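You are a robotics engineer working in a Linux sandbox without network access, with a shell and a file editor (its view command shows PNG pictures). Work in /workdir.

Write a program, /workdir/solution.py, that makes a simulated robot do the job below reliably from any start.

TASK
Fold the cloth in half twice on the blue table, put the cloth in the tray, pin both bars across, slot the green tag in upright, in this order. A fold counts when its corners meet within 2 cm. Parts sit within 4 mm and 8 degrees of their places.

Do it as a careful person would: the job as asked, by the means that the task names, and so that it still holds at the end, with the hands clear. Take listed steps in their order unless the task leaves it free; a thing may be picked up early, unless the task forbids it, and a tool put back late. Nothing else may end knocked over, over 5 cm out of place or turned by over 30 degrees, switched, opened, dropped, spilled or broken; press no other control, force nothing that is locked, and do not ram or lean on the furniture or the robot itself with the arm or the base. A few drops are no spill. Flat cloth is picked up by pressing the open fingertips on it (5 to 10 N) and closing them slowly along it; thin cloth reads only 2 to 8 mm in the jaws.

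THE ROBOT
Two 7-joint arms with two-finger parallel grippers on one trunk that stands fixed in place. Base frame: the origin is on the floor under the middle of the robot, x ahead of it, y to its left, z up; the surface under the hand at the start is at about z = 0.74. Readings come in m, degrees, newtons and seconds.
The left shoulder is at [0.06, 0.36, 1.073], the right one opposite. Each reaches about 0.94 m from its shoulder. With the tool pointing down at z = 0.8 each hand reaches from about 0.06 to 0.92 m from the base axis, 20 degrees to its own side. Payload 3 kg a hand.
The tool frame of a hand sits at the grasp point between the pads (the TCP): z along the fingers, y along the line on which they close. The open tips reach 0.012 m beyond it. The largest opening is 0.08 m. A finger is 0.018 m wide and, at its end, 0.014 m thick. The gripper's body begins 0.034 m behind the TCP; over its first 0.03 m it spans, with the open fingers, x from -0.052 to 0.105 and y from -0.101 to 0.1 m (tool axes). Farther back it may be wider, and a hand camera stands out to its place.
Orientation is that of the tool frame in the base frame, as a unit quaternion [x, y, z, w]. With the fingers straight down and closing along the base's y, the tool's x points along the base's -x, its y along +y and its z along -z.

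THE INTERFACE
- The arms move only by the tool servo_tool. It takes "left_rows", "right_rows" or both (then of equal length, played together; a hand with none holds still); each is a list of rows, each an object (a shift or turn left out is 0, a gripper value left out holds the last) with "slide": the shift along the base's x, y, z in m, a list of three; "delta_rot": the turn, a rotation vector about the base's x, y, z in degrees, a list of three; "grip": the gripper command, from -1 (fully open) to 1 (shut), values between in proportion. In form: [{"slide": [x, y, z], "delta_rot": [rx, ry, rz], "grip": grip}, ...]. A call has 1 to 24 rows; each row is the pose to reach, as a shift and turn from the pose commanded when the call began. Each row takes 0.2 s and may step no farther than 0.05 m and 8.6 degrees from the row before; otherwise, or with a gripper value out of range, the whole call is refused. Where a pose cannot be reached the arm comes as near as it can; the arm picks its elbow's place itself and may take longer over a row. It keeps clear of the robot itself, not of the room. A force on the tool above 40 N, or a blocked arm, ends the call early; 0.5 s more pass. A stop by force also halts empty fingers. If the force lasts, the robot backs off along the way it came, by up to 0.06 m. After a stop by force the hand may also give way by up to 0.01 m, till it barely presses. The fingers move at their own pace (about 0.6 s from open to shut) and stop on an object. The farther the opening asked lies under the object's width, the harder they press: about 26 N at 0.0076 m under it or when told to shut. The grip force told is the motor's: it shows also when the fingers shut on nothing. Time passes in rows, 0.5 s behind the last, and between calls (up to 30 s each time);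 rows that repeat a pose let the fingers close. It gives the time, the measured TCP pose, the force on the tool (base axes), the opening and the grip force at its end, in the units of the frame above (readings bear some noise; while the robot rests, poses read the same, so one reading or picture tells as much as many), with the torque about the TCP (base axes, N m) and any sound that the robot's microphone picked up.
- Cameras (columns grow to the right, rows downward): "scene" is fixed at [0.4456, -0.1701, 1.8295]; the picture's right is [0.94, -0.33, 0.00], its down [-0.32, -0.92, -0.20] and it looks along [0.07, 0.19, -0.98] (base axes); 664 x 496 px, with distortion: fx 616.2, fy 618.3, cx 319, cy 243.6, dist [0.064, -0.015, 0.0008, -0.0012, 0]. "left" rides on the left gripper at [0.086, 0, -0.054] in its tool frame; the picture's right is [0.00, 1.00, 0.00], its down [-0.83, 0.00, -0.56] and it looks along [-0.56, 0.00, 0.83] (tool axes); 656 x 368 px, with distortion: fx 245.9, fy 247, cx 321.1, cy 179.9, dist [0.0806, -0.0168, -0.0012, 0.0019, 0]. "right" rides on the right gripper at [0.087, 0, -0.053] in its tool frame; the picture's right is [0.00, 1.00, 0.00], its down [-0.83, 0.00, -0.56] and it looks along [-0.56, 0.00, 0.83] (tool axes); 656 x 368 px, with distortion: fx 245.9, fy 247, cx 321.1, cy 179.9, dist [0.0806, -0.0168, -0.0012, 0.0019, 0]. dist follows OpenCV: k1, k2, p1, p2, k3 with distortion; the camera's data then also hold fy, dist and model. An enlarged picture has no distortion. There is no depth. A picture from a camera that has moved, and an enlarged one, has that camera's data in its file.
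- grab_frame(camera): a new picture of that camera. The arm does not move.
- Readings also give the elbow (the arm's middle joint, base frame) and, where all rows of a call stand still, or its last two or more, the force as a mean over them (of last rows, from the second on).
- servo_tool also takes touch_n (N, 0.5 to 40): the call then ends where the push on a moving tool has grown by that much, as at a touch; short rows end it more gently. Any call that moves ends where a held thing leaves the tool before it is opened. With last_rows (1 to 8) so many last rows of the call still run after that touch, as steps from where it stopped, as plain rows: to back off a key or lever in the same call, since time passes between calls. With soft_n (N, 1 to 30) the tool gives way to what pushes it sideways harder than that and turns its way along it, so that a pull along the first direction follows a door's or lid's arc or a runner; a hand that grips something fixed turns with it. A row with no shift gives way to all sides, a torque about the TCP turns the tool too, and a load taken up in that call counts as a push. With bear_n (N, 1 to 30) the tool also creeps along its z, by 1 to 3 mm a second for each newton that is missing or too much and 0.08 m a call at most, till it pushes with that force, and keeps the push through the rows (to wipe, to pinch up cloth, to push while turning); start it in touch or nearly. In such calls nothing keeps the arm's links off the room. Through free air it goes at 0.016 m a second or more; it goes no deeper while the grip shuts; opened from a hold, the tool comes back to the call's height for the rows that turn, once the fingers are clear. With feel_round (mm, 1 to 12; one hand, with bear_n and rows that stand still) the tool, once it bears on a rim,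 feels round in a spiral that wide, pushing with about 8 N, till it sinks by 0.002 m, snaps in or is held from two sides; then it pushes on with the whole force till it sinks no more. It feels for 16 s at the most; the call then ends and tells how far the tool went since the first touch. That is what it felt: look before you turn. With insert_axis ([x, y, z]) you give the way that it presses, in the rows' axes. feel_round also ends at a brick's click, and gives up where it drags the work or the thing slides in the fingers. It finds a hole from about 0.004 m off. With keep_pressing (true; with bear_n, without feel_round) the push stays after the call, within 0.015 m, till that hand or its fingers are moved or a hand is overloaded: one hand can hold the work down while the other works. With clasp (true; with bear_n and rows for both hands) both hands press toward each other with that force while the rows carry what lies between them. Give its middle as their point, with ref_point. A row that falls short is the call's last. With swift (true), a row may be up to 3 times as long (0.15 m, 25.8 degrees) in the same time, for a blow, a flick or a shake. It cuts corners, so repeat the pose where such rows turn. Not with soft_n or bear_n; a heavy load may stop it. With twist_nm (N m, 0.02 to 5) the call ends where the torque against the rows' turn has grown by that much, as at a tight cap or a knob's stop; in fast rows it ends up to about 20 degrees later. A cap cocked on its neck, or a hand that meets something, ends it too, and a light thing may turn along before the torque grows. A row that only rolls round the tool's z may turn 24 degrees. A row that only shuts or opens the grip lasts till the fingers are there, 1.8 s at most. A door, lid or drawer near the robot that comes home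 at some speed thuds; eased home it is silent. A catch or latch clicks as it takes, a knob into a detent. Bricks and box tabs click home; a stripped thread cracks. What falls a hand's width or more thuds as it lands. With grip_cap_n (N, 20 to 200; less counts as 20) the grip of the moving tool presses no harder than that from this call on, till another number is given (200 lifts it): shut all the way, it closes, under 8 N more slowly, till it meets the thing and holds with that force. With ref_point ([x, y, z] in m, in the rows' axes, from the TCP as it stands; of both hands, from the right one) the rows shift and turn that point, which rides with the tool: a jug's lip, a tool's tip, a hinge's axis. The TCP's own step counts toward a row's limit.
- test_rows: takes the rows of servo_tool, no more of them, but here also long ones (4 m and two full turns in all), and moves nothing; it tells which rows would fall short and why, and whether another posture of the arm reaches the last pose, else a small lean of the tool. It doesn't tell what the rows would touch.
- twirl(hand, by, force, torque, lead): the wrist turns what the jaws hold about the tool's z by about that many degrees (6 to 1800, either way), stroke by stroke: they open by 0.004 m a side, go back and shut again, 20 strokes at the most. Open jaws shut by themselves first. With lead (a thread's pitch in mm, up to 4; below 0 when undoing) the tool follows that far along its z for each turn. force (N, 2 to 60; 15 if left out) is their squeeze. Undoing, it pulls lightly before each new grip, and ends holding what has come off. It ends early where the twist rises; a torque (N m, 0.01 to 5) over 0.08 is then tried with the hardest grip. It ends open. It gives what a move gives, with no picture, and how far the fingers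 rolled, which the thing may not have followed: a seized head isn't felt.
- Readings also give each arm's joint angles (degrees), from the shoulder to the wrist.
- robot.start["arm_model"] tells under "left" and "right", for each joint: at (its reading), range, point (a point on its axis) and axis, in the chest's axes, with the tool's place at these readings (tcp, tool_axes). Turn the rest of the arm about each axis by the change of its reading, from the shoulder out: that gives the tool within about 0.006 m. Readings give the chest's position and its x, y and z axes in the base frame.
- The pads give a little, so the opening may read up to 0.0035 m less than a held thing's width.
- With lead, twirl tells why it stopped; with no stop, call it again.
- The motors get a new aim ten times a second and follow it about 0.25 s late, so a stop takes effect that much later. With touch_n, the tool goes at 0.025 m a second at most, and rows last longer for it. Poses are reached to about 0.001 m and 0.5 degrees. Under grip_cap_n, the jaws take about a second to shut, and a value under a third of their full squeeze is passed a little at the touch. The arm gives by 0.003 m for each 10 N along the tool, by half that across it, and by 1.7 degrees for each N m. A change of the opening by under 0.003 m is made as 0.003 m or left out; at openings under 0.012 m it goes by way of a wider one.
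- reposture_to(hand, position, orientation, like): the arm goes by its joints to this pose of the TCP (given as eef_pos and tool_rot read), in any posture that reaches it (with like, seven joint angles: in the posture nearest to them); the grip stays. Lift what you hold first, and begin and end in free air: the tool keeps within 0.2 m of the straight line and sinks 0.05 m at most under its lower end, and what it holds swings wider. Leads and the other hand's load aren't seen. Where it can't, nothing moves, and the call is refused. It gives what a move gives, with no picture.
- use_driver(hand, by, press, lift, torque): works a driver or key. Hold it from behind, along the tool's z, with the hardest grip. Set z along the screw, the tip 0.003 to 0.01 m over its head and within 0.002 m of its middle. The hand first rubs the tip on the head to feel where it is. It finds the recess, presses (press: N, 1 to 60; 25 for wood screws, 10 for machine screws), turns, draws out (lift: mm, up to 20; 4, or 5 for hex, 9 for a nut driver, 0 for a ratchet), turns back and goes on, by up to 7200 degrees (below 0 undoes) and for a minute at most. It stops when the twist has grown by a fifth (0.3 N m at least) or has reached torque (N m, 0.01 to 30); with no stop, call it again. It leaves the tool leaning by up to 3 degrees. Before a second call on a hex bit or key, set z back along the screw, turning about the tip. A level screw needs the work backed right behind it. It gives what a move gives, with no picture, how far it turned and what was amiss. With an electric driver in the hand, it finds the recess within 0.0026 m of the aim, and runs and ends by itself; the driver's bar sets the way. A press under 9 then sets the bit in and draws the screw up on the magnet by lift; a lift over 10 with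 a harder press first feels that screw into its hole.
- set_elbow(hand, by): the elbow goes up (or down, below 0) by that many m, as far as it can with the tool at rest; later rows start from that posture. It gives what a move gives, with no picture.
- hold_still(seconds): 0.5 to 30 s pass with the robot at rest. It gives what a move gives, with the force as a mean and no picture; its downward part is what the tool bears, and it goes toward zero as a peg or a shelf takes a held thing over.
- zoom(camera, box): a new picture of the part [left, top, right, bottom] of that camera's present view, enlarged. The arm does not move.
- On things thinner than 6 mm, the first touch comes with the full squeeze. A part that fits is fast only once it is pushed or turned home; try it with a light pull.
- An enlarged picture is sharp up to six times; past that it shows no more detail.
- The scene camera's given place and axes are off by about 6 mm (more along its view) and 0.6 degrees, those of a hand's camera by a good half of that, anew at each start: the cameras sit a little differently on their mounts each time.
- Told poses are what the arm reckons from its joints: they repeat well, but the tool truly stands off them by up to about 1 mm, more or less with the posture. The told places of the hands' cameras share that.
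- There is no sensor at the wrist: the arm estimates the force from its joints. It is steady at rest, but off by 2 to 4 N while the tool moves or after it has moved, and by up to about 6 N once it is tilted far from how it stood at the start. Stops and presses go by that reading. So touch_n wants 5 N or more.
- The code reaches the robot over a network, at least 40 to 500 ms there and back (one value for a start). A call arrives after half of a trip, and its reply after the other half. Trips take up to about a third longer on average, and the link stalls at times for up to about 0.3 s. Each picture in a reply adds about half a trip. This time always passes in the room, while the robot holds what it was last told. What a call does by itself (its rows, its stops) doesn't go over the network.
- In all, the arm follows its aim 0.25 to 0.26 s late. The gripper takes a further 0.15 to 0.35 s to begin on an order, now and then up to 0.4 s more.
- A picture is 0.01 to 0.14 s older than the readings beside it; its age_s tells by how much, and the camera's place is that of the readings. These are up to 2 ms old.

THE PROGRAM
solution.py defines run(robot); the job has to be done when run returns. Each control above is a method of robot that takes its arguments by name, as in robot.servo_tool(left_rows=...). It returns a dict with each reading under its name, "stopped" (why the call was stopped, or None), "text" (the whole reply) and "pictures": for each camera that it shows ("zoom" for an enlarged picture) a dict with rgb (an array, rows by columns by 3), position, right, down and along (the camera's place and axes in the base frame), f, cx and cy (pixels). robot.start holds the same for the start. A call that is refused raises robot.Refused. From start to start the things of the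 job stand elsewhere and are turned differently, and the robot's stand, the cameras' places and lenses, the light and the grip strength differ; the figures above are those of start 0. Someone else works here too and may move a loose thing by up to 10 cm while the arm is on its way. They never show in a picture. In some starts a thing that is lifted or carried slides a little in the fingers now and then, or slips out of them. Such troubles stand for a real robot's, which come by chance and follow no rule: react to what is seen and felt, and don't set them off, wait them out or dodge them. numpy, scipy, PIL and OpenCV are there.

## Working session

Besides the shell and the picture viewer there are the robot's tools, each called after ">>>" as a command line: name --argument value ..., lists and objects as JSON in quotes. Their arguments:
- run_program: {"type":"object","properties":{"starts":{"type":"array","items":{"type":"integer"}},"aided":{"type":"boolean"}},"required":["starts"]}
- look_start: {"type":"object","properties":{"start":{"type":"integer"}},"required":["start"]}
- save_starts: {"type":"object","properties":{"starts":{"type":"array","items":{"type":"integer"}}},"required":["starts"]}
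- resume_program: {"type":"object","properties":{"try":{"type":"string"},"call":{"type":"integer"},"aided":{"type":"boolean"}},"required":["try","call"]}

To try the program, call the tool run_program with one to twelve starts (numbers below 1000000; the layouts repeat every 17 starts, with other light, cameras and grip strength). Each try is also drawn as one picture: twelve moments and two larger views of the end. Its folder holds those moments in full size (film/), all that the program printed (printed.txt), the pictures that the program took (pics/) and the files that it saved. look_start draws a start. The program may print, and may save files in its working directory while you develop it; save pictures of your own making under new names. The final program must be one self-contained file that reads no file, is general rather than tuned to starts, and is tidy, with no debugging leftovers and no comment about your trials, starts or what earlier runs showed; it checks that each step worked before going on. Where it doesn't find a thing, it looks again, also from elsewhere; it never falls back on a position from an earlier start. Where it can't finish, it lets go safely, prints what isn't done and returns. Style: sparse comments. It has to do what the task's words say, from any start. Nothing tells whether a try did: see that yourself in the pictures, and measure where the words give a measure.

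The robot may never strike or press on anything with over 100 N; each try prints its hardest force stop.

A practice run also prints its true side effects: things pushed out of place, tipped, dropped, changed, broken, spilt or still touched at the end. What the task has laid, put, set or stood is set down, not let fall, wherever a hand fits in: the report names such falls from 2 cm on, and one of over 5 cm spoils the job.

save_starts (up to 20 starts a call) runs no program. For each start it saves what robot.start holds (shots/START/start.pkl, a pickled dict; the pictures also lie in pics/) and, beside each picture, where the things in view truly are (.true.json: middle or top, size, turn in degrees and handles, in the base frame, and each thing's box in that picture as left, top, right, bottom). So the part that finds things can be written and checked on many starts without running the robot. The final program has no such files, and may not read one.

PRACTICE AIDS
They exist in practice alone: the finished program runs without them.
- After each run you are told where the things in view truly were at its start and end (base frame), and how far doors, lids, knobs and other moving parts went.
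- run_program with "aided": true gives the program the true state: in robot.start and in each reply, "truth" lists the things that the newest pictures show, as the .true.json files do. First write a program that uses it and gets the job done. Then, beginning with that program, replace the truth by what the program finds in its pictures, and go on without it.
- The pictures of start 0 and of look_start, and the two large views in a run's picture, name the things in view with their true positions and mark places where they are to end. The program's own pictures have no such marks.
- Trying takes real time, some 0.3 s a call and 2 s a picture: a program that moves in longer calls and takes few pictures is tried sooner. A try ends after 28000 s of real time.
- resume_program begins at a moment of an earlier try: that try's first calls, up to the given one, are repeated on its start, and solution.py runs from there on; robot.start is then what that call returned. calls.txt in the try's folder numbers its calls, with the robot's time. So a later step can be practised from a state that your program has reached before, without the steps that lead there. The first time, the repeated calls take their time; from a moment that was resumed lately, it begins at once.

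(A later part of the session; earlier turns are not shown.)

>>> run_program --starts '[101,102,103,104,105,106,107,108,109,110]' --aided true

```text
start 101: the program ran to its end; ended at 18 s after 10 calls; force stops 0; side effects: none; picture: runs/064_start101/film.png
truly, at the start (base frame, m): cloth middle [0.53, -0.029, 0.741], its own corners [[0.395, 0.158, 0.741], [0.396, -0.202, 0.742], [0.656, -0.211, 0.741], [0.655, 0.149, 0.741]], 100% lying open; blue table top [0.649, 0.415, 0.74], turned -90.0 degrees; tray top [0.545, 0.315, 0.744], turned -90.0 degrees; keeper bar middle [0.819, -0.137, 0.748], turned 84.0 degrees; keeper bar middle [0.696, -0.077, 0.748], turned 87.0 degrees; green tag middle [0.705, 0.13, 0.78], turned -90.0 degrees; tray middle [0.539, 0.315, 0.767], turned -90.0 degrees; red tag middle [0.765, 0.13, 0.78], turned -90.0 degrees; leaflet middle [0.843, 0.425, 0.873], turned -90.0 degrees; swatch pad middle [0.6, 0.515, 0.752], turned -180.0 degrees; binding roll middle [0.46, 0.515, 0.756], turned 90.0 degrees; label roll middle [0.89, 0.045, 0.76], turned 90.0 degrees
truly, at the end (base frame, m): cloth middle [0.53, -0.029, 0.741], its own corners [[0.395, 0.158, 0.741], [0.396, -0.202, 0.742], [0.656, -0.211, 0.741], [0.655, 0.149, 0.741]], 100% lying open; blue table top [0.649, 0.415, 0.74], turned -90.0 degrees; tray top [0.545, 0.315, 0.744], turned -90.0 degrees; keeper bar middle [0.819, -0.137, 0.748], turned 84.0 degrees; keeper bar middle [0.696, -0.077, 0.748], turned 87.0 degrees; green tag middle [0.705, 0.13, 0.78], turned -90.0 degrees; red tag middle [0.765, 0.13, 0.78], turned -90.0 degrees; tray middle [0.539, 0.315, 0.767], turned -90.0 degrees; label roll middle [0.89, 0.045, 0.76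], turned 90.0 degrees; label roll middle [0.898, -0.03, 0.76], turned 90.0 degrees; label roll middle [0.89, -0.105, 0.76], turned 90.0 degrees
truly, parts that move: brown mailer right inner wall turns from 90 (shut) to 0 (open) degrees: 0 at the start, 0 to 0 on the way, 0 at the end; brown mailer right wall top turns from 90 (shut) to 0 (open) degrees: 0 at the start, 0 to 0 on the way, 0 at the end; brown mailer right outer wall turns from 90 (shut) to 0 (open) degrees: 0 at the start, 0 to 0 on the way, 0 at the end; brown mailer right back ear turns from 90 (shut) to 0 (open) degrees: 0 at the start, 0 to 0 on the way, 0 at the end; brown mailer front wall turns from 90 (shut) to 0 (open) degrees: 0 at the start, 0 to 0 on the way, 0 at the end; brown mailer right front ear turns from 90 (shut) to 0 (open) degrees: -0 at the start, -0 to -0 on the way, -0 at the end

start 102: the program ran to its end; ended at 151 s after 92 calls; force stops 0; side effects: none; picture: runs/064_start102/film.png
truly, at the start (base frame, m): cloth middle [0.53, -0.129, 0.741], its own corners [[0.395, 0.058, 0.741], [0.396, -0.302, 0.742], [0.656, -0.311, 0.741], [0.655, 0.049, 0.741]], 100% lying open; blue table top [0.649, 0.315, 0.74], turned -90.0 degrees; tray top [0.545, 0.215, 0.744], turned -90.0 degrees; keeper bar middle [0.703, -0.179, 0.748], turned -86.0 degrees; keeper bar middle [0.805, -0.166, 0.748], turned -99.0 degrees; green tag middle [0.705, 0.03, 0.78], turned -90.0 degrees; tray middle [0.539, 0.215, 0.767], turned -90.0 degrees; red tag middle [0.765, 0.03, 0.78], turned -90.0 degrees; leaflet middle [0.843, 0.325, 0.873], turned -90.0 degrees; swatch pad middle [0.6, 0.415, 0.752], turned -180.0 degrees; binding roll middle [0.46, 0.415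, 0.756], turned 90.0 degrees
truly, at the end (base frame, m): cloth middle [0.53, -0.129, 0.741], its own corners [[0.395, 0.058, 0.741], [0.396, -0.302, 0.742], [0.656, -0.311, 0.741], [0.655, 0.049, 0.741]], 100% lying open; blue table top [0.649, 0.315, 0.74], turned -90.0 degrees; tray top [0.545, 0.215, 0.744], turned -90.0 degrees; keeper bar middle [0.495, 0.214, 0.783], turned -90.0 degrees; keeper bar middle [0.595, 0.215, 0.783], turned -90.0 degrees; green tag middle [0.409, 0.216, 0.779], turned -90.0 degrees; binding roll middle [0.46, 0.415, 0.756], turned 90.0 degrees; brown mailer right front ear middle [0.428, 0.582, 0.741], turned to -0.0 degrees (shut 90.0, open 0.0); brown mailer right inner wall middle [0.52, 0.513, 0.741], turned to 0.0 degrees (shut 90.0, open 0.0); brown mailer right wall top middle [0.52, 0.545, 0.741], turned to 0.0 degrees (shut 90.0, open 0.0); brown mailer right outer wall middle [0.52, 0.577, 0.741], turned to 0.0 degrees (shut 90.0, open 0.0); swatch pad middle [0.6, 0.415, 0.752], turned -180.0 degrees; blue t-shirt middle [0.464, -0.744, 0.786], its own corners (two of the hem, then the upper outer ends) [[0.562, -0.787, 0.742], [0.53, -0.768, 0.741], [0.561, -0.705, 0.77], [0.559, -0.718, 0.744]], the middle of its top edge [0.405, -0.723, 0.819], 13% lying open; brown mailer right back ear middle [0.612, 0.582, 0.741], turned to 0.0 degrees (shut 90.0, open 0.0); brown mailer right lid wing middle [0.706, 0.597, 0.741], turned to 0.0 degrees (shut 90.0, open 0.0); tray middle [0.539, 0.215, 0.767], turned -90.0 degrees
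truly, parts that move: brown mailer right front ear turns from 90 (shut) to 0 (open) degrees: -0 at the start, -0 to -0 on the way, -0 at the end; brown mailer right inner wall turns from 90 (shut) to 0 (open) degrees: 0 at the start, 0 to 0 on the way, 0 at the end; brown mailer right wall top turns from 90 (shut) to 0 (open) degrees: 0 at the start, 0 to 0 on the way, 0 at the end; brown mailer right outer wall turns from 90 (shut) to 0 (open) degrees: 0 at the start, 0 to 0 on the way, 0 at the end; brown mailer right back ear turns from 90 (shut) to 0 (open) degrees: 0 at the start, 0 to 0 on the way, 0 at the end; brown mailer back wall turns from 90 (shut) to 0 (open) degrees: -0 at the start, -0 to -0 on the way, -0 at the end; brown mailer right lid wing turns from 90 (shut) to 0 (open) degrees: 0 at the start, 0 to 0 on the way, 0 at the end; brown mailer front wall turns from 90 (shut) to 0 (open) degrees: 0 at the start, 0 to 0 on the way, 0 at the end

start 103: the program ran to its end; ended at 133 s after 83 calls; force stops 0; side effects: none; picture: runs/064_start103/film.png
truly, at the start (base frame, m): cloth middle [0.53, -0.129, 0.741], its own corners [[0.395, 0.058, 0.741], [0.396, -0.302, 0.742], [0.656, -0.311, 0.741], [0.655, 0.049, 0.741]], 100% lying open; blue table top [0.649, 0.315, 0.74], turned -90.0 degrees; tray top [0.545, 0.215, 0.744], turned -90.0 degrees; keeper bar middle [0.702, -0.175, 0.748], turned -90.0 degrees; keeper bar middle [0.801, -0.191, 0.748], turned -79.0 degrees; green tag middle [0.705, 0.03, 0.78], turned -90.0 degrees; tray middle [0.539, 0.215, 0.767], turned -90.0 degrees; swatch pad middle [0.6, 0.415, 0.752], turned -180.0 degrees; binding roll middle [0.46, 0.415, 0.756], turned 90.0 degrees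; leaflet middle [0.843, 0.325, 0.873], turned -90.0 degrees; red tag middle [0.765, 0.03, 0.78], turned -90.0 degrees; brown mailer right inner wall middle [0.52, 0.514, 0.741], turned to 0.0 degrees (shut 90.0, open 0.0); brown mailer right wall top middle [0.52, 0.545, 0.741], turned to 0.0 degrees (shut 90.0, open 0.0); label roll middle [0.89, -0.205, 0.76], turned 90.0 degrees; brown mailer right outer wall middle [0.52, 0.578, 0.741], turned to 0.0 degrees (shut 90.0, open 0.0); label roll middle [0.898, -0.28, 0.76], turned 90.0 degrees
truly, at the end (base frame, m): cloth middle [0.53, -0.129, 0.741], its own corners [[0.395, 0.058, 0.741], [0.396, -0.302, 0.742], [0.656, -0.311, 0.741], [0.655, 0.049, 0.741]], 100% lying open; blue table top [0.649, 0.315, 0.74], turned -90.0 degrees; tray top [0.545, 0.215, 0.744], turned -90.0 degrees; keeper bar middle [0.495, 0.215, 0.783], turned -90.0 degrees; keeper bar middle [0.595, 0.215, 0.783], turned -90.0 degrees; green tag middle [0.41, 0.215, 0.779], turned -90.0 degrees; binding roll middle [0.46, 0.415, 0.756], turned 90.0 degrees; brown mailer right front ear middle [0.428, 0.582, 0.741], turned to -0.0 degrees (shut 90.0, open 0.0); brown mailer right inner wall middle [0.52, 0.514, 0.741], turned to 0.0 degrees (shut 90.0, open 0.0); brown mailer right wall top middle [0.52, 0.545, 0.741], turned to 0.0 degrees (shut 90.0, open 0.0); brown mailer right outer wall middle [0.52, 0.578, 0.741], turned to 0.0 degrees (shut 90.0, open 0.0); swatch pad middle [0.6, 0.415, 0.752], turned -180.0 degrees; blue t-shirt middle [0.464, -0.744, 0.786], its own corners (two of the hem, then the upper outer ends) [[0.562, -0.786, 0.742], [0.53, -0.768, 0.741], [0.561, -0.704, 0.77], [0.56, -0.718, 0.744]], the middle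 of its top edge [0.405, -0.723, 0.819], 13% lying open; brown mailer front wall middle [0.427, 0.71, 0.741], turned to 0.0 degrees (shut 90.0, open 0.0); brown mailer right back ear middle [0.612, 0.582, 0.741], turned to 0.0 degrees (shut 90.0, open 0.0); brown mailer middle [0.52, 0.71, 0.741], turned -90.0 degrees
truly, parts that move: brown mailer right inner wall turns from 90 (shut) to 0 (open) degrees: 0 at the start, 0 to 0 on the way, 0 at the end; brown mailer right wall top turns from 90 (shut) to 0 (open) degrees: 0 at the start, 0 to 0 on the way, 0 at the end; brown mailer right outer wall turns from 90 (shut) to 0 (open) degrees: 0 at the start, 0 to 0 on the way, 0 at the end; brown mailer right front ear turns from 90 (shut) to 0 (open) degrees: -0 at the start, -0 to -0 on the way, -0 at the end; brown mailer front wall turns from 90 (shut) to 0 (open) degrees: 0 at the start, 0 to 0 on the way, 0 at the end; brown mailer right back ear turns from 90 (shut) to 0 (open) degrees: 0 at the start, 0 to 0 on the way, 0 at the end; brown mailer back wall turns from 90 (shut) to 0 (open) degrees: -0 at the start, -0 to -0 on the way, -0 at the end

start 104: the program ran to its end; ended at 130 s after 83 calls; force stops 0; side effects: none; picture: runs/064_start104/film.png
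truly, at the start (base frame, m): cloth middle [0.58, -0.229, 0.741], its own corners [[0.445, -0.042, 0.741], [0.446, -0.402, 0.742], [0.706, -0.411, 0.741], [0.705, -0.051, 0.741]], 100% lying open; blue table top [0.699, 0.215, 0.74], turned -90.0 degrees; tray top [0.595, 0.115, 0.744], turned -90.0 degrees; keeper bar middle [0.741, -0.248, 0.748], turned -88.0 degrees; keeper bar middle [0.829, -0.295, 0.748], turned 100.0 degrees; green tag middle [0.755, -0.07, 0.78], turned -90.0 degrees; tray middle [0.589, 0.115, 0.767], turned -90.0 degrees; swatch pad middle [0.65, 0.315, 0.752], turned -180.0 degrees; leaflet middle [0.893, 0.225, 0.873], turned -90.0 degrees; binding roll middle [0.51, 0.315, 0.756], turned 90.0 degrees; red tag middle [0.815, -0.07, 0.78], turned -90.0 degrees; brown mailer right inner wall middle [0.57, 0.414, 0.741], turned to 0.0 degrees (shut 90.0, open 0.0); brown mailer right wall top middle [0.57, 0.445, 0.741], turned to 0.0 degrees (shut 90.0, open 0.0)
truly, at the end (base frame, m): cloth middle [0.58, -0.229, 0.741], its own corners [[0.445, -0.042, 0.741], [0.446, -0.402, 0.742], [0.706, -0.411, 0.741], [0.705, -0.051, 0.741]], 100% lying open; blue table top [0.699, 0.215, 0.74], turned -90.0 degrees; tray top [0.595, 0.115, 0.744], turned -90.0 degrees; keeper bar middle [0.546, 0.116, 0.783], turned -90.0 degrees; keeper bar middle [0.645, 0.115, 0.783], turned 90.0 degrees; green tag middle [0.46, 0.114, 0.779], turned -90.0 degrees; brown mailer right front ear middle [0.478, 0.482, 0.741], turned to -0.0 degrees (shut 90.0, open 0.0); brown mailer front wall middle [0.477, 0.61, 0.741], turned to 0.0 degrees (shut 90.0, open 0.0); brown mailer right outer wall middle [0.57, 0.478, 0.741], turned to 0.0 degrees (shut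 90.0, open 0.0); brown mailer right wall top middle [0.57, 0.445, 0.741], turned to 0.0 degrees (shut 90.0, open 0.0); brown mailer right inner wall middle [0.57, 0.414, 0.741], turned to 0.0 degrees (shut 90.0, open 0.0); brown mailer middle [0.57, 0.61, 0.741], turned -90.0 degrees; binding roll middle [0.51, 0.315, 0.756], turned 90.0 degrees; brown mailer right back ear middle [0.662, 0.482, 0.741], turned to 0.0 degrees (shut 90.0, open 0.0); brown mailer back wall middle [0.663, 0.61, 0.741], turned to -0.0 degrees (shut 90.0, open 0.0); swatch pad middle [0.65, 0.315, 0.752], turned -180.0 degrees
truly, parts that move: brown mailer right inner wall turns from 90 (shut) to 0 (open) degrees: 0 at the start, 0 to 0 on the way, 0 at the end; brown mailer right wall top turns from 90 (shut) to 0 (open) degrees: 0 at the start, 0 to 0 on the way, 0 at the end; brown mailer right outer wall turns from 90 (shut) to 0 (open) degrees: 0 at the start, 0 to 0 on the way, 0 at the end; brown mailer right back ear turns from 90 (shut) to 0 (open) degrees: 0 at the start, 0 to 0 on the way, 0 at the end; brown mailer back wall turns from 90 (shut) to 0 (open) degrees: -0 at the start, -0 to -0 on the way, -0 at the end; brown mailer right front ear turns from 90 (shut) to 0 (open) degrees: -0 at the start, -0 to -0 on the way, -0 at the end; brown mailer front wall turns from 90 (shut) to 0 (open) degrees: 0 at the start, 0 to 0 on the way, 0 at the end; brown mailer left front ear turns from 90 (shut) to 0 (open) degrees: -0 at the start, -0 to -0 on the way, -0 at the end

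start 105: the program ran to its end; ended at 12 s after 5 calls; force stops 0; side effects: none; picture: runs/064_start105/film.png
truly, at the start (base frame, m): cloth middle [0.554, -0.097, 0.741], its own corners [[0.432, 0.098, 0.741], [0.408, -0.261, 0.742], [0.667, -0.287, 0.741], [0.691, 0.072, 0.741]], 100% lying open; blue table top [0.699, 0.365, 0.74], turned -90.0 degrees; tray top [0.595, 0.265, 0.744], turned -90.0 degrees; keeper bar middle [0.845, -0.051, 0.748], turned 90.0 degrees; keeper bar middle [0.786, -0.096, 0.748], turned -88.0 degrees; green tag middle [0.755, 0.08, 0.78], turned -90.0 degrees; tray middle [0.589, 0.265, 0.767], turned -90.0 degrees; binding roll middle [0.51, 0.465, 0.756], turned 90.0 degrees; swatch pad middle [0.65, 0.465, 0.752], turned -180.0 degrees; red tag middle [0.815, 0.08, 0.78], turned -90.0 degrees; leaflet middle [0.893, 0.375, 0.873], turned -90.0 degrees; brown mailer right inner wall middle [0.57, 0.563, 0.741], turned to 0.0 degrees (shut 90.0, open 0.0)
truly, at the end (base frame, m): cloth middle [0.554, -0.097, 0.741], its own corners [[0.432, 0.098, 0.741], [0.408, -0.261, 0.742], [0.667, -0.287, 0.741], [0.691, 0.072, 0.741]], 100% lying open; blue table top [0.699, 0.365, 0.74], turned -90.0 degrees; tray top [0.595, 0.265, 0.744], turned -90.0 degrees; keeper bar middle [0.845, -0.051, 0.748], turned 90.0 degrees; keeper bar middle [0.786, -0.096, 0.748], turned -88.0 degrees; green tag middle [0.755, 0.08, 0.78], turned -90.0 degrees; red tag middle [0.815, 0.08, 0.78], turned -90.0 degrees; tray middle [0.589, 0.265, 0.767], turned -90.0 degrees; label roll middle [0.94, -0.005, 0.76], turned 90.0 degrees; label roll middle [0.948, -0.08, 0.76], turned 90.0 degrees
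truly, parts that move: brown mailer right inner wall turns from 90 (shut) to 0 (open) degrees: 0 at the start, 0 to 0 on the way, 0 at the end; brown mailer right front ear turns from 90 (shut) to 0 (open) degrees: -0 at the start, -0 to -0 on the way, -0 at the end; brown mailer right wall top turns from 90 (shut) to 0 (open) degrees: 0 at the start, 0 to 0 on the way, 0 at the end; brown mailer right outer wall turns from 90 (shut) to 0 (open) degrees: 0 at the start, 0 to 0 on the way, 0 at the end; brown mailer front wall turns from 90 (shut) to 0 (open) degrees: 0 at the start, 0 to 0 on the way, 0 at the end; brown mailer right back ear turns from 90 (shut) to 0 (open) degrees: 0 at the start, 0 to 0 on the way, 0 at the end

start 106: the program ran to its end; ended at 125 s after 64 calls; force stops 0; side effects: ks bar on the floor; ks bar is still touched; picture: runs/064_start106/film.png
truly, at the start (base frame, m): cloth middle [0.523, -0.036, 0.741], its own corners [[0.398, 0.158, 0.741], [0.38, -0.202, 0.742], [0.639, -0.224, 0.741], [0.657, 0.135, 0.741]], 100% lying open; blue table top [0.649, 0.415, 0.74], turned -90.0 degrees; tray top [0.545, 0.315, 0.744], turned -90.0 degrees; keeper bar middle [0.705, -0.045, 0.748], turned -92.0 degrees; keeper bar middle [0.76, -0.064, 0.748], turned -92.0 degrees; green tag middle [0.705, 0.13, 0.78], turned -90.0 degrees; tray middle [0.539, 0.315, 0.767], turned -90.0 degrees; label roll middle [0.89, -0.105, 0.76], turned 90.0 degrees; label roll middle [0.898, -0.18, 0.76], turned 90.0 degrees; label roll middle [0.898, -0.03, 0.76], turned 90.0 degrees; red tag middle [0.765, 0.13, 0.78], turned -90.0 degrees; leaflet middle [0.843, 0.425, 0.873], turned -90.0 degrees; swatch pad middle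 [0.6, 0.515, 0.752], turned -180.0 degrees; label roll middle [0.89, 0.045, 0.76], turned 90.0 degrees; binding roll middle [0.46, 0.515, 0.756], turned 90.0 degrees
truly, at the end (base frame, m): cloth middle [0.523, -0.036, 0.741], its own corners [[0.398, 0.158, 0.741], [0.38, -0.202, 0.742], [0.639, -0.224, 0.741], [0.657, 0.135, 0.741]], 100% lying open; blue table top [0.649, 0.415, 0.74], turned -90.0 degrees; tray top [0.545, 0.315, 0.744], turned -90.0 degrees; keeper bar middle [0.292, 0.124, 0.008], turned -89.0 degrees; keeper bar middle [0.505, 0.04, 1.086], turned -150.0 degrees; green tag middle [0.705, 0.13, 0.78], turned -90.0 degrees; binding roll middle [0.46, 0.515, 0.756], turned 90.0 degrees; brown mailer right inner wall middle [0.52, 0.613, 0.741], turned to 0.0 degrees (shut 90.0, open 0.0); swatch pad middle [0.6, 0.515, 0.752], turned -180.0 degrees; brown mailer right wall top middle [0.52, 0.645, 0.741], turned to 0.0 degrees (shut 90.0, open 0.0); brown mailer right front ear middle [0.428, 0.682, 0.741], turned to -0.0 degrees (shut 90.0, open 0.0); brown mailer right outer wall middle [0.52, 0.677, 0.741], turned to 0.0 degrees (shut 90.0, open 0.0); tray middle [0.539, 0.315, 0.767], turned -90.0 degrees; brown mailer right back ear middle [0.612, 0.682, 0.741], turned to 0.0 degrees (shut 90.0, open 0.0); brown mailer front wall middle [0.427, 0.81, 0.741], turned to 0.0 degrees (shut 90.0, open 0.0); brown mailer middle [0.52, 0.81, 0.741], turned -90.0 degrees
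truly, parts that move: brown mailer right inner wall turns from 90 (shut) to 0 (open) degrees: 0 at the start, 0 to 0 on the way, 0 at the end; brown mailer right wall top turns from 90 (shut) to 0 (open) degrees: 0 at the start, 0 to 0 on the way, 0 at the end; brown mailer right outer wall turns from 90 (shut) to 0 (open) degrees: 0 at the start, 0 to 0 on the way, 0 at the end; brown mailer right back ear turns from 90 (shut) to 0 (open) degrees: 0 at the start, 0 to 0 on the way, 0 at the end; brown mailer right front ear turns from 90 (shut) to 0 (open) degrees: -0 at the start, -0 to -0 on the way, -0 at the end; brown mailer front wall turns from 90 (shut) to 0 (open) degrees: 0 at the start, 0 to 0 on the way, 0 at the end

start 107: the program ran to its end; ended at 132 s after 83 calls; force stops 0; side effects: none; picture: runs/064_start107/film.png
truly, at the start (base frame, m): cloth middle [0.53, -0.029, 0.741], its own corners [[0.395, 0.158, 0.741], [0.396, -0.202, 0.742], [0.656, -0.211, 0.741], [0.655, 0.149, 0.741]], 100% lying open; blue table top [0.649, 0.415, 0.74], turned -90.0 degrees; tray top [0.545, 0.315, 0.744], turned -90.0 degrees; keeper bar middle [0.704, -0.103, 0.748], turned -91.0 degrees; keeper bar middle [0.796, -0.103, 0.748], turned 71.0 degrees; green tag middle [0.705, 0.13, 0.78], turned -90.0 degrees; tray middle [0.539, 0.315, 0.767], turned -90.0 degrees; binding roll middle [0.46, 0.515, 0.756], turned 90.0 degrees; swatch pad middle [0.6, 0.515, 0.752], turned -180.0 degrees; label roll middle [0.898, -0.18, 0.76], turned 90.0 degrees; label roll middle [0.89, -0.105, 0.76], turned 90.0 degrees; red tag middle [0.765, 0.13, 0.78], turned -90.0 degrees; leaflet middle [0.843, 0.425, 0.873], turned -90.0 degrees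; label roll middle [0.898, -0.03, 0.76], turned 90.0 degrees
truly, at the end (base frame, m): cloth middle [0.53, -0.029, 0.741], its own corners [[0.395, 0.158, 0.741], [0.396, -0.202, 0.742], [0.656, -0.211, 0.741], [0.655, 0.149, 0.741]], 100% lying open; blue table top [0.649, 0.415, 0.74], turned -90.0 degrees; tray top [0.545, 0.315, 0.744], turned -90.0 degrees; keeper bar middle [0.495, 0.316, 0.783], turned -90.0 degrees; keeper bar middle [0.595, 0.315, 0.783], turned 90.0 degrees; green tag middle [0.41, 0.316, 0.779], turned -90.0 degrees; binding roll middle [0.46, 0.515, 0.756], turned 90.0 degrees; blue t-shirt middle [0.464, -0.644, 0.786], its own corners (two of the hem, then the upper outer ends) [[0.562, -0.686, 0.742], [0.53, -0.668, 0.741], [0.561, -0.604, 0.77], [0.56, -0.618, 0.744]], the middle of its top edge [0.405, -0.623, 0.819], 13% lying open; brown mailer right inner wall middle [0.52, 0.614, 0.741], turned to 0.0 degrees (shut 90.0, open 0.0); swatch pad middle [0.6, 0.515, 0.752], turned -180.0 degrees; brown mailer right wall top middle [0.52, 0.645, 0.741], turned to 0.0 degrees (shut 90.0, open 0.0); brown mailer right front ear middle [0.428, 0.682, 0.741], turned to -0.0 degrees (shut 90.0, open 0.0); brown mailer right outer wall middle [0.52, 0.678, 0.741], turned to 0.0 degrees (shut 90.0, open 0.0); tray middle [0.539, 0.315, 0.767], turned -90.0 degrees; brown mailer right back ear middle [0.611, 0.682, 0.741], turned to 0.0 degrees (shut 90.0, open 0.0); brown mailer front wall middle [0.427, 0.81, 0.741], turned to 0.0 degrees (shut 90.0, open 0.0)
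truly, parts that move: brown mailer right inner wall turns from 90 (shut) to 0 (open) degrees: 0 at the start, 0 to 0 on the way, 0 at the end; brown mailer right wall top turns from 90 (shut) to 0 (open) degrees: 0 at the start, 0 to 0 on the way, 0 at the end; brown mailer right front ear turns from 90 (shut) to 0 (open) degrees: -0 at the start, -0 to -0 on the way, -0 at the end; brown mailer right outer wall turns from 90 (shut) to 0 (open) degrees: 0 at the start, 0 to 0 on the way, 0 at the end; brown mailer right back ear turns from 90 (shut) to 0 (open) degrees: 0 at the start, 0 to 0 on the way, 0 at the end; brown mailer front wall turns from 90 (shut) to 0 (open) degrees: 0 at the start, 0 to 0 on the way, 0 at the end

start 108: the program ran to its end; ended at 24 s after 11 calls; force stops 0; side effects: none; picture: runs/064_start108/film.png
truly, at the start (base frame, m): cloth middle [0.506, -0.116, 0.741], its own corners [[0.37, 0.07, 0.741], [0.373, -0.29, 0.742], [0.633, -0.297, 0.741], [0.63, 0.062, 0.741]], 100% lying open; blue table top [0.649, 0.315, 0.74], turned -90.0 degrees; tray top [0.545, 0.215, 0.744], turned -90.0 degrees; keeper bar middle [0.694, -0.161, 0.748], turned -91.0 degrees; keeper bar middle [0.815, -0.198, 0.748], turned -94.0 degrees; green tag middle [0.705, 0.03, 0.78], turned -90.0 degrees; leaflet middle [0.843, 0.325, 0.873], turned -90.0 degrees; tray middle [0.539, 0.215, 0.767], turned -90.0 degrees; red tag middle [0.765, 0.03, 0.78], turned -90.0 degrees; label roll middle [0.898, -0.28, 0.76], turned 90.0 degrees; label roll middle [0.89, -0.205, 0.76], turned 90.0 degrees; swatch pad middle [0.6, 0.415, 0.752], turned -180.0 degrees; label roll middle [0.898, -0.13, 0.76], turned 90.0 degrees
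truly, at the end (base frame, m): cloth middle [0.506, -0.116, 0.741], its own corners [[0.37, 0.07, 0.741], [0.373, -0.29, 0.742], [0.633, -0.297, 0.741], [0.63, 0.062, 0.741]], 100% lying open; blue table top [0.649, 0.315, 0.74], turned -90.0 degrees; tray top [0.545, 0.215, 0.744], turned -90.0 degrees; keeper bar middle [0.694, -0.161, 0.748], turned -91.0 degrees; keeper bar middle [0.815, -0.198, 0.748], turned -94.0 degrees; green tag middle [0.705, 0.03, 0.78], turned -90.0 degrees; tray middle [0.539, 0.215, 0.767], turned -90.0 degrees; red tag middle [0.765, 0.03, 0.78], turned -90.0 degrees; binding roll middle [0.46, 0.415, 0.756], turned 90.0 degrees; swatch pad middle [0.6, 0.415, 0.752], turned -180.0 degrees; leaflet middle [0.843, 0.325, 0.873], turned -90.0 degrees
truly, parts that move: brown mailer right front ear turns from 90 (shut) to 0 (open) degrees: -0 at the start, -0 to -0 on the way, -0 at the end; brown mailer right inner wall turns from 90 (shut) to 0 (open) degrees: 0 at the start, 0 to 0 on the way, 0 at the end; brown mailer right wall top turns from 90 (shut) to 0 (open) degrees: 0 at the start, 0 to 0 on the way, 0 at the end; brown mailer right outer wall turns from 90 (shut) to 0 (open) degrees: 0 at the start, 0 to 0 on the way, 0 at the end; brown mailer front wall turns from 90 (shut) to 0 (open) degrees: 0 at the start, 0 to 0 on the way, 0 at the end; brown mailer right back ear turns from 90 (shut) to 0 (open) degrees: 0 at the start, 0 to 0 on the way, 0 at the end; brown mailer back wall turns from 90 (shut) to 0 (open) degrees: -0 at the start, -0 to -0 on the way, -0 at the end

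start 109: the program ran to its end; ended at 20 s after 10 calls; force stops 0; side effects: none; picture: runs/064_start109/film.png
truly, at the start (base frame, m): cloth middle [0.512, -0.065, 0.741], its own corners [[0.366, 0.113, 0.741], [0.389, -0.246, 0.742], [0.649, -0.239, 0.741], [0.626, 0.12, 0.741]], 100% lying open; blue table top [0.649, 0.365, 0.74], turned -90.0 degrees; tray top [0.545, 0.265, 0.744], turned -90.0 degrees; keeper bar middle [0.821, -0.1, 0.748], turned -89.0 degrees; keeper bar middle [0.696, -0.148, 0.748], turned -88.0 degrees; green tag middle [0.705, 0.08, 0.78], turned -90.0 degrees; tray middle [0.539, 0.265, 0.767], turned -90.0 degrees; red tag middle [0.765, 0.08, 0.78], turned -90.0 degrees; leaflet middle [0.843, 0.375, 0.873], turned -90.0 degrees; swatch pad middle [0.6, 0.465, 0.752], turned -180.0 degrees
truly, at the end (base frame, m): cloth middle [0.512, -0.065, 0.741], its own corners [[0.366, 0.113, 0.741], [0.389, -0.246, 0.742], [0.649, -0.239, 0.741], [0.626, 0.12, 0.741]], 100% lying open; blue table top [0.649, 0.365, 0.74], turned -90.0 degrees; tray top [0.545, 0.265, 0.744], turned -90.0 degrees; keeper bar middle [0.821, -0.1, 0.748], turned -89.0 degrees; keeper bar middle [0.696, -0.148, 0.748], turned -88.0 degrees; green tag middle [0.705, 0.08, 0.78], turned -90.0 degrees; tray middle [0.539, 0.265, 0.767], turned -90.0 degrees; red tag middle [0.765, 0.08, 0.78], turned -90.0 degrees; label roll middle [0.89, -0.005, 0.76], turned 90.0 degrees; label roll middle [0.898, -0.08, 0.76], turned 90.0 degrees; label roll middle [0.89, -0.155, 0.76], turned 90.0 degrees
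truly, parts that move: brown mailer right inner wall turns from 90 (shut) to 0 (open) degrees: 0 at the start, 0 to 0 on the way, 0 at the end; brown mailer right front ear turns from 90 (shut) to 0 (open) degrees: -0 at the start, -0 to -0 on the way, -0 at the end; brown mailer right wall top turns from 90 (shut) to 0 (open) degrees: 0 at the start, 0 to 0 on the way, 0 at the end; brown mailer right outer wall turns from 90 (shut) to 0 (open) degrees: 0 at the start, 0 to 0 on the way, 0 at the end; brown mailer right back ear turns from 90 (shut) to 0 (open) degrees: 0 at the start, 0 to 0 on the way, 0 at the end; brown mailer front wall turns from 90 (shut) to 0 (open) degrees: 0 at the start, 0 to 0 on the way, 0 at the end

start 110: the program ran to its end; ended at 145 s after 83 calls; force stops 0; side effects: none; picture: runs/064_start110/film.png
truly, at the start (base frame, m): cloth middle [0.508, -0.187, 0.741], its own corners [[0.381, 0.005, 0.741], [0.367, -0.355, 0.742], [0.626, -0.373, 0.741], [0.64, -0.014, 0.741]], 100% lying open; blue table top [0.649, 0.265, 0.74], turned -90.0 degrees; tray top [0.545, 0.165, 0.744], turned -90.0 degrees; keeper bar middle [0.807, -0.222, 0.748], turned -88.0 degrees; keeper bar middle [0.74, -0.225, 0.748], turned -100.0 degrees; green tag middle [0.705, -0.02, 0.78], turned -90.0 degrees; tray middle [0.539, 0.165, 0.767], turned -90.0 degrees; red tag middle [0.765, -0.02, 0.78], turned -90.0 degrees; leaflet middle [0.843, 0.275, 0.873], turned -90.0 degrees; swatch pad middle [0.6, 0.365, 0.752], turned -180.0 degrees; label roll middle [0.89, -0.105, 0.76], turned 90.0 degrees; brown mailer right inner wall middle [0.52, 0.464, 0.741], turned to 0.0 degrees (shut 90.0, open 0.0)
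truly, at the end (base frame, m): cloth middle [0.508, -0.187, 0.741], its own corners [[0.381, 0.005, 0.741], [0.367, -0.355, 0.742], [0.626, -0.373, 0.741], [0.64, -0.014, 0.741]], 100% lying open; blue table top [0.649, 0.265, 0.74], turned -90.0 degrees; tray top [0.545, 0.165, 0.744], turned -90.0 degrees; keeper bar middle [0.594, 0.165, 0.783], turned -90.0 degrees; keeper bar middle [0.495, 0.165, 0.783], turned -90.0 degrees; green tag middle [0.409, 0.165, 0.779], turned -90.0 degrees; brown mailer right front ear middle [0.428, 0.532, 0.741], turned to -0.0 degrees (shut 90.0, open 0.0); brown mailer right wall top middle [0.52, 0.495, 0.741], turned to 0.0 degrees (shut 90.0, open 0.0); brown mailer right outer wall middle [0.52, 0.528, 0.741], turned to 0.0 degrees (shut 90.0, open 0.0); brown mailer right inner wall middle [0.52, 0.464, 0.741], turned to 0.0 degrees (shut 90.0, open 0.0); binding roll middle [0.46, 0.365, 0.756], turned 90.0 degrees; brown mailer front wall middle [0.427, 0.66, 0.741], turned to 0.0 degrees (shut 90.0, open 0.0); brown mailer middle [0.52, 0.66, 0.741], turned -90.0 degrees; brown mailer right back ear middle [0.612, 0.532, 0.741], turned to 0.0 degrees (shut 90.0, open 0.0); swatch pad middle [0.6, 0.365, 0.752], turned -180.0 degrees; brown mailer back wall middle [0.613, 0.66, 0.741], turned to -0.0 degrees (shut 90.0, open 0.0)
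truly, parts that move: brown mailer right inner wall turns from 90 (shut) to 0 (open) degrees: 0 at the start, 0 to 0 on the way, 0 at the end; brown mailer right front ear turns from 90 (shut) to 0 (open) degrees: -0 at the start, -0 to -0 on the way, -0 at the end; brown mailer right wall top turns from 90 (shut) to 0 (open) degrees: 0 at the start, 0 to 0 on the way, 0 at the end; brown mailer right outer wall turns from 90 (shut) to 0 (open) degrees: 0 at the start, 0 to 0 on the way, 0 at the end; brown mailer front wall turns from 90 (shut) to 0 (open) degrees: 0 at the start, 0 to 0 on the way, 0 at the end; brown mailer right back ear turns from 90 (shut) to 0 (open) degrees: 0 at the start, 0 to 0 on the way, 0 at the end; brown mailer back wall turns from 90 (shut) to 0 (open) degrees: -0 at the start, -0 to -0 on the way, -0 at the end
```

```bash
cd /workdir; ls; wc -l src/*; cat mk.sh; cat dev/r1.py; for n in 101 105 106 108 109; do echo == $n; tail -n 15 runs/064_start$n/log.txt | cut -c1-260; done
```

```text
__pycache__
dev
geo.py
last.sh
mk.sh
mont.py
pics
res.sh
runs
shots
solution.py
src
start0
t_c.py
t_cal.py
t_s.py
t_v.py
view
   97 src/a_base.py
  132 src/b_see.py
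  127 src/c_find.py
   89 src/d_arms.py
   37 src/dbg.py
  181 src/e_job.py
  663 total
#!/bin/bash
# dev build: mk.sh extra files
cd /workdir; cat src/a_base.py src/dbg.py src/b_see.py src/c_find.py src/d_arms.py src/e_job.py "$@" > solution.py; python -m py_compile solution.py


def run(robot):
    job = Job(robot); arms = job.arms
    try:
        job.survey()
        job.calibrate("left"); arms.home("left"); job.calibrate("right")
        for bar, pins in zip(sorted(job.bars, key=lambda b: b[0][0]), PINS):
            for _ in range(3):
                try:
                    offset = job.take_bar("right", bar[0], 0.085)
                    job.pin_bar("right", pins, offset); break
                except Mishap as e:
                    note("MISHAP", e); arms.rise("right", 0.9); arms.view("right")
        job.slot_tag()
        arms.home(*HANDS); arms.view("scene")
        for t in truths("keeper bar") + truths("green tag") + truths("tray"): note("END", t)
    except Exception:
        import traceback; note("CRASH", traceback.format_exc())
== 101
    ~~~~~~~^^^^^^^^^^^^^^^^^^^^^^^^^^^^^^^^^^^^^^^^^^^^^^^^^^^^^^^^^^^^^^^^^^^^^^^^^^^^^^^^^
  File "solution.py", line 450, in go
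    return self.move({hand: (position, self.aim[hand][1] if turn is None else turn)}, **options)
           ~~~~~~~~~^^^^^^^^^^^^^^^^^^^^^^^^^^^^^^^^^^^^^^^^^^^^^^^^^^^^^^^^^^^^^^^^^^^^^^^^^^^^
  File "solution.py", line 445, in move
    return self.play({hand: [(start + t * way, spin(Z, yaw + t * twist) * spin(change, t) * tilt, width)
           ~~~~~~~~~^^^^^^^^^^^^^^^^^^^^^^^^^^^^^^^^^^^^^^^^^^^^^^^^^^^^^^^^^^^^^^^^^^^^^^^^^^^^^^^^^^^^
                             for t in shares]
                             ^^^^^^^^^^^^^^^^
                      for hand, (start, way, yaw, twist, tilt, change) in legs.items()}, **options)
                      ^^^^^^^^^^^^^^^^^^^^^^^^^^^^^^^^^^^^^^^^^^^^^^^^^^^^^^^^^^^^^^^^^^^^^^^^^^^^^
  File "solution.py", line 423, in play
    raise Mishap(stop)
<run_path>.Mishap: out of reach

== 105
    ~~~~~~~^^^^^^^^^^^^^^^^^^^^^^^^^^^^^^^^^^^^^^^^^^^^^^^^^^^^^^^^^^^^^^^^^^^^^^^^^^^^^^^^^
  File "solution.py", line 450, in go
    return self.move({hand: (position, self.aim[hand][1] if turn is None else turn)}, **options)
           ~~~~~~~~~^^^^^^^^^^^^^^^^^^^^^^^^^^^^^^^^^^^^^^^^^^^^^^^^^^^^^^^^^^^^^^^^^^^^^^^^^^^^
  File "solution.py", line 445, in move
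    return self.play({hand: [(start + t * way, spin(Z, yaw + t * twist) * spin(change, t) * tilt, width)
           ~~~~~~~~~^^^^^^^^^^^^^^^^^^^^^^^^^^^^^^^^^^^^^^^^^^^^^^^^^^^^^^^^^^^^^^^^^^^^^^^^^^^^^^^^^^^^
                             for t in shares]
                             ^^^^^^^^^^^^^^^^
                      for hand, (start, way, yaw, twist, tilt, change) in legs.items()}, **options)
                      ^^^^^^^^^^^^^^^^^^^^^^^^^^^^^^^^^^^^^^^^^^^^^^^^^^^^^^^^^^^^^^^^^^^^^^^^^^^^^
  File "solution.py", line 423, in play
    raise Mishap(stop)
<run_path>.Mishap: out of reach

== 106
 123.6   mv r [ 433.4   -1.5 1108.7] w21.7 F[-1.3, -1.2, 0.0] 
 123.6   pic 025_r
 123.6 tray 0.44 [0.28 1.35 0.44 0.03]
 123.6 ERR tray [ -47.1 -395.7] -6.56
 123.6 CRASH Traceback (most recent call last):
  File "solution.py", line 675, in run
    job.pin_bar("right", pins, offset); break
    ~~~~~~~~~~~^^^^^^^^^^^^^^^^^^^^^^^
  File "solution.py", line 617, in pin_bar
    self.locate_tray(hand)
    ~~~~~~~~~~~~~~~~^^^^^^
  File "solution.py", line 546, in locate_tray
    raise GiveUp("the tray is not to be seen")
<run_path>.GiveUp: the tray is not to be seen

== 108
    ~~~~~~~^^^^^^^^^^^^^^^^^^^^^^^^^^^^^^^^^^^^^^^^^^^^^^^^^^^^^^^^^^^^^^^^^^^^^^^^^^^^^^^^^
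  File "solution.py", line 450, in go
    return self.move({hand: (position, self.aim[hand][1] if turn is None else turn)}, **options)
           ~~~~~~~~~^^^^^^^^^^^^^^^^^^^^^^^^^^^^^^^^^^^^^^^^^^^^^^^^^^^^^^^^^^^^^^^^^^^^^^^^^^^^
  File "solution.py", line 445, in move
    return self.play({hand: [(start + t * way, spin(Z, yaw + t * twist) * spin(change, t) * tilt, width)
           ~~~~~~~~~^^^^^^^^^^^^^^^^^^^^^^^^^^^^^^^^^^^^^^^^^^^^^^^^^^^^^^^^^^^^^^^^^^^^^^^^^^^^^^^^^^^^
                             for t in shares]
                             ^^^^^^^^^^^^^^^^
                      for hand, (start, way, yaw, twist, tilt, change) in legs.items()}, **options)
                      ^^^^^^^^^^^^^^^^^^^^^^^^^^^^^^^^^^^^^^^^^^^^^^^^^^^^^^^^^^^^^^^^^^^^^^^^^^^^^
  File "solution.py", line 423, in play
    raise Mishap(stop)
<run_path>.Mishap: out of reach

== 109
    ~~~~~~~^^^^^^^^^^^^^^^^^^^^^^^^^^^^^^^^^^^^^^^^^^^^^^^^^^^^^^^^^^^^^^^^^^^^^^^^^^^^^^^^^
  File "solution.py", line 450, in go
    return self.move({hand: (position, self.aim[hand][1] if turn is None else turn)}, **options)
           ~~~~~~~~~^^^^^^^^^^^^^^^^^^^^^^^^^^^^^^^^^^^^^^^^^^^^^^^^^^^^^^^^^^^^^^^^^^^^^^^^^^^^
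  File "solution.py", line 445, in move
    return self.play({hand: [(start + t * way, spin(Z, yaw + t * twist) * spin(change, t) * tilt, width)
           ~~~~~~~~~^^^^^^^^^^^^^^^^^^^^^^^^^^^^^^^^^^^^^^^^^^^^^^^^^^^^^^^^^^^^^^^^^^^^^^^^^^^^^^^^^^^^
                             for t in shares]
                             ^^^^^^^^^^^^^^^^
                      for hand, (start, way, yaw, twist, tilt, change) in legs.items()}, **options)
                      ^^^^^^^^^^^^^^^^^^^^^^^^^^^^^^^^^^^^^^^^^^^^^^^^^^^^^^^^^^^^^^^^^^^^^^^^^^^^^
  File "solution.py", line 423, in play
    raise Mishap(stop)
<run_path>.Mishap: out of reach
```

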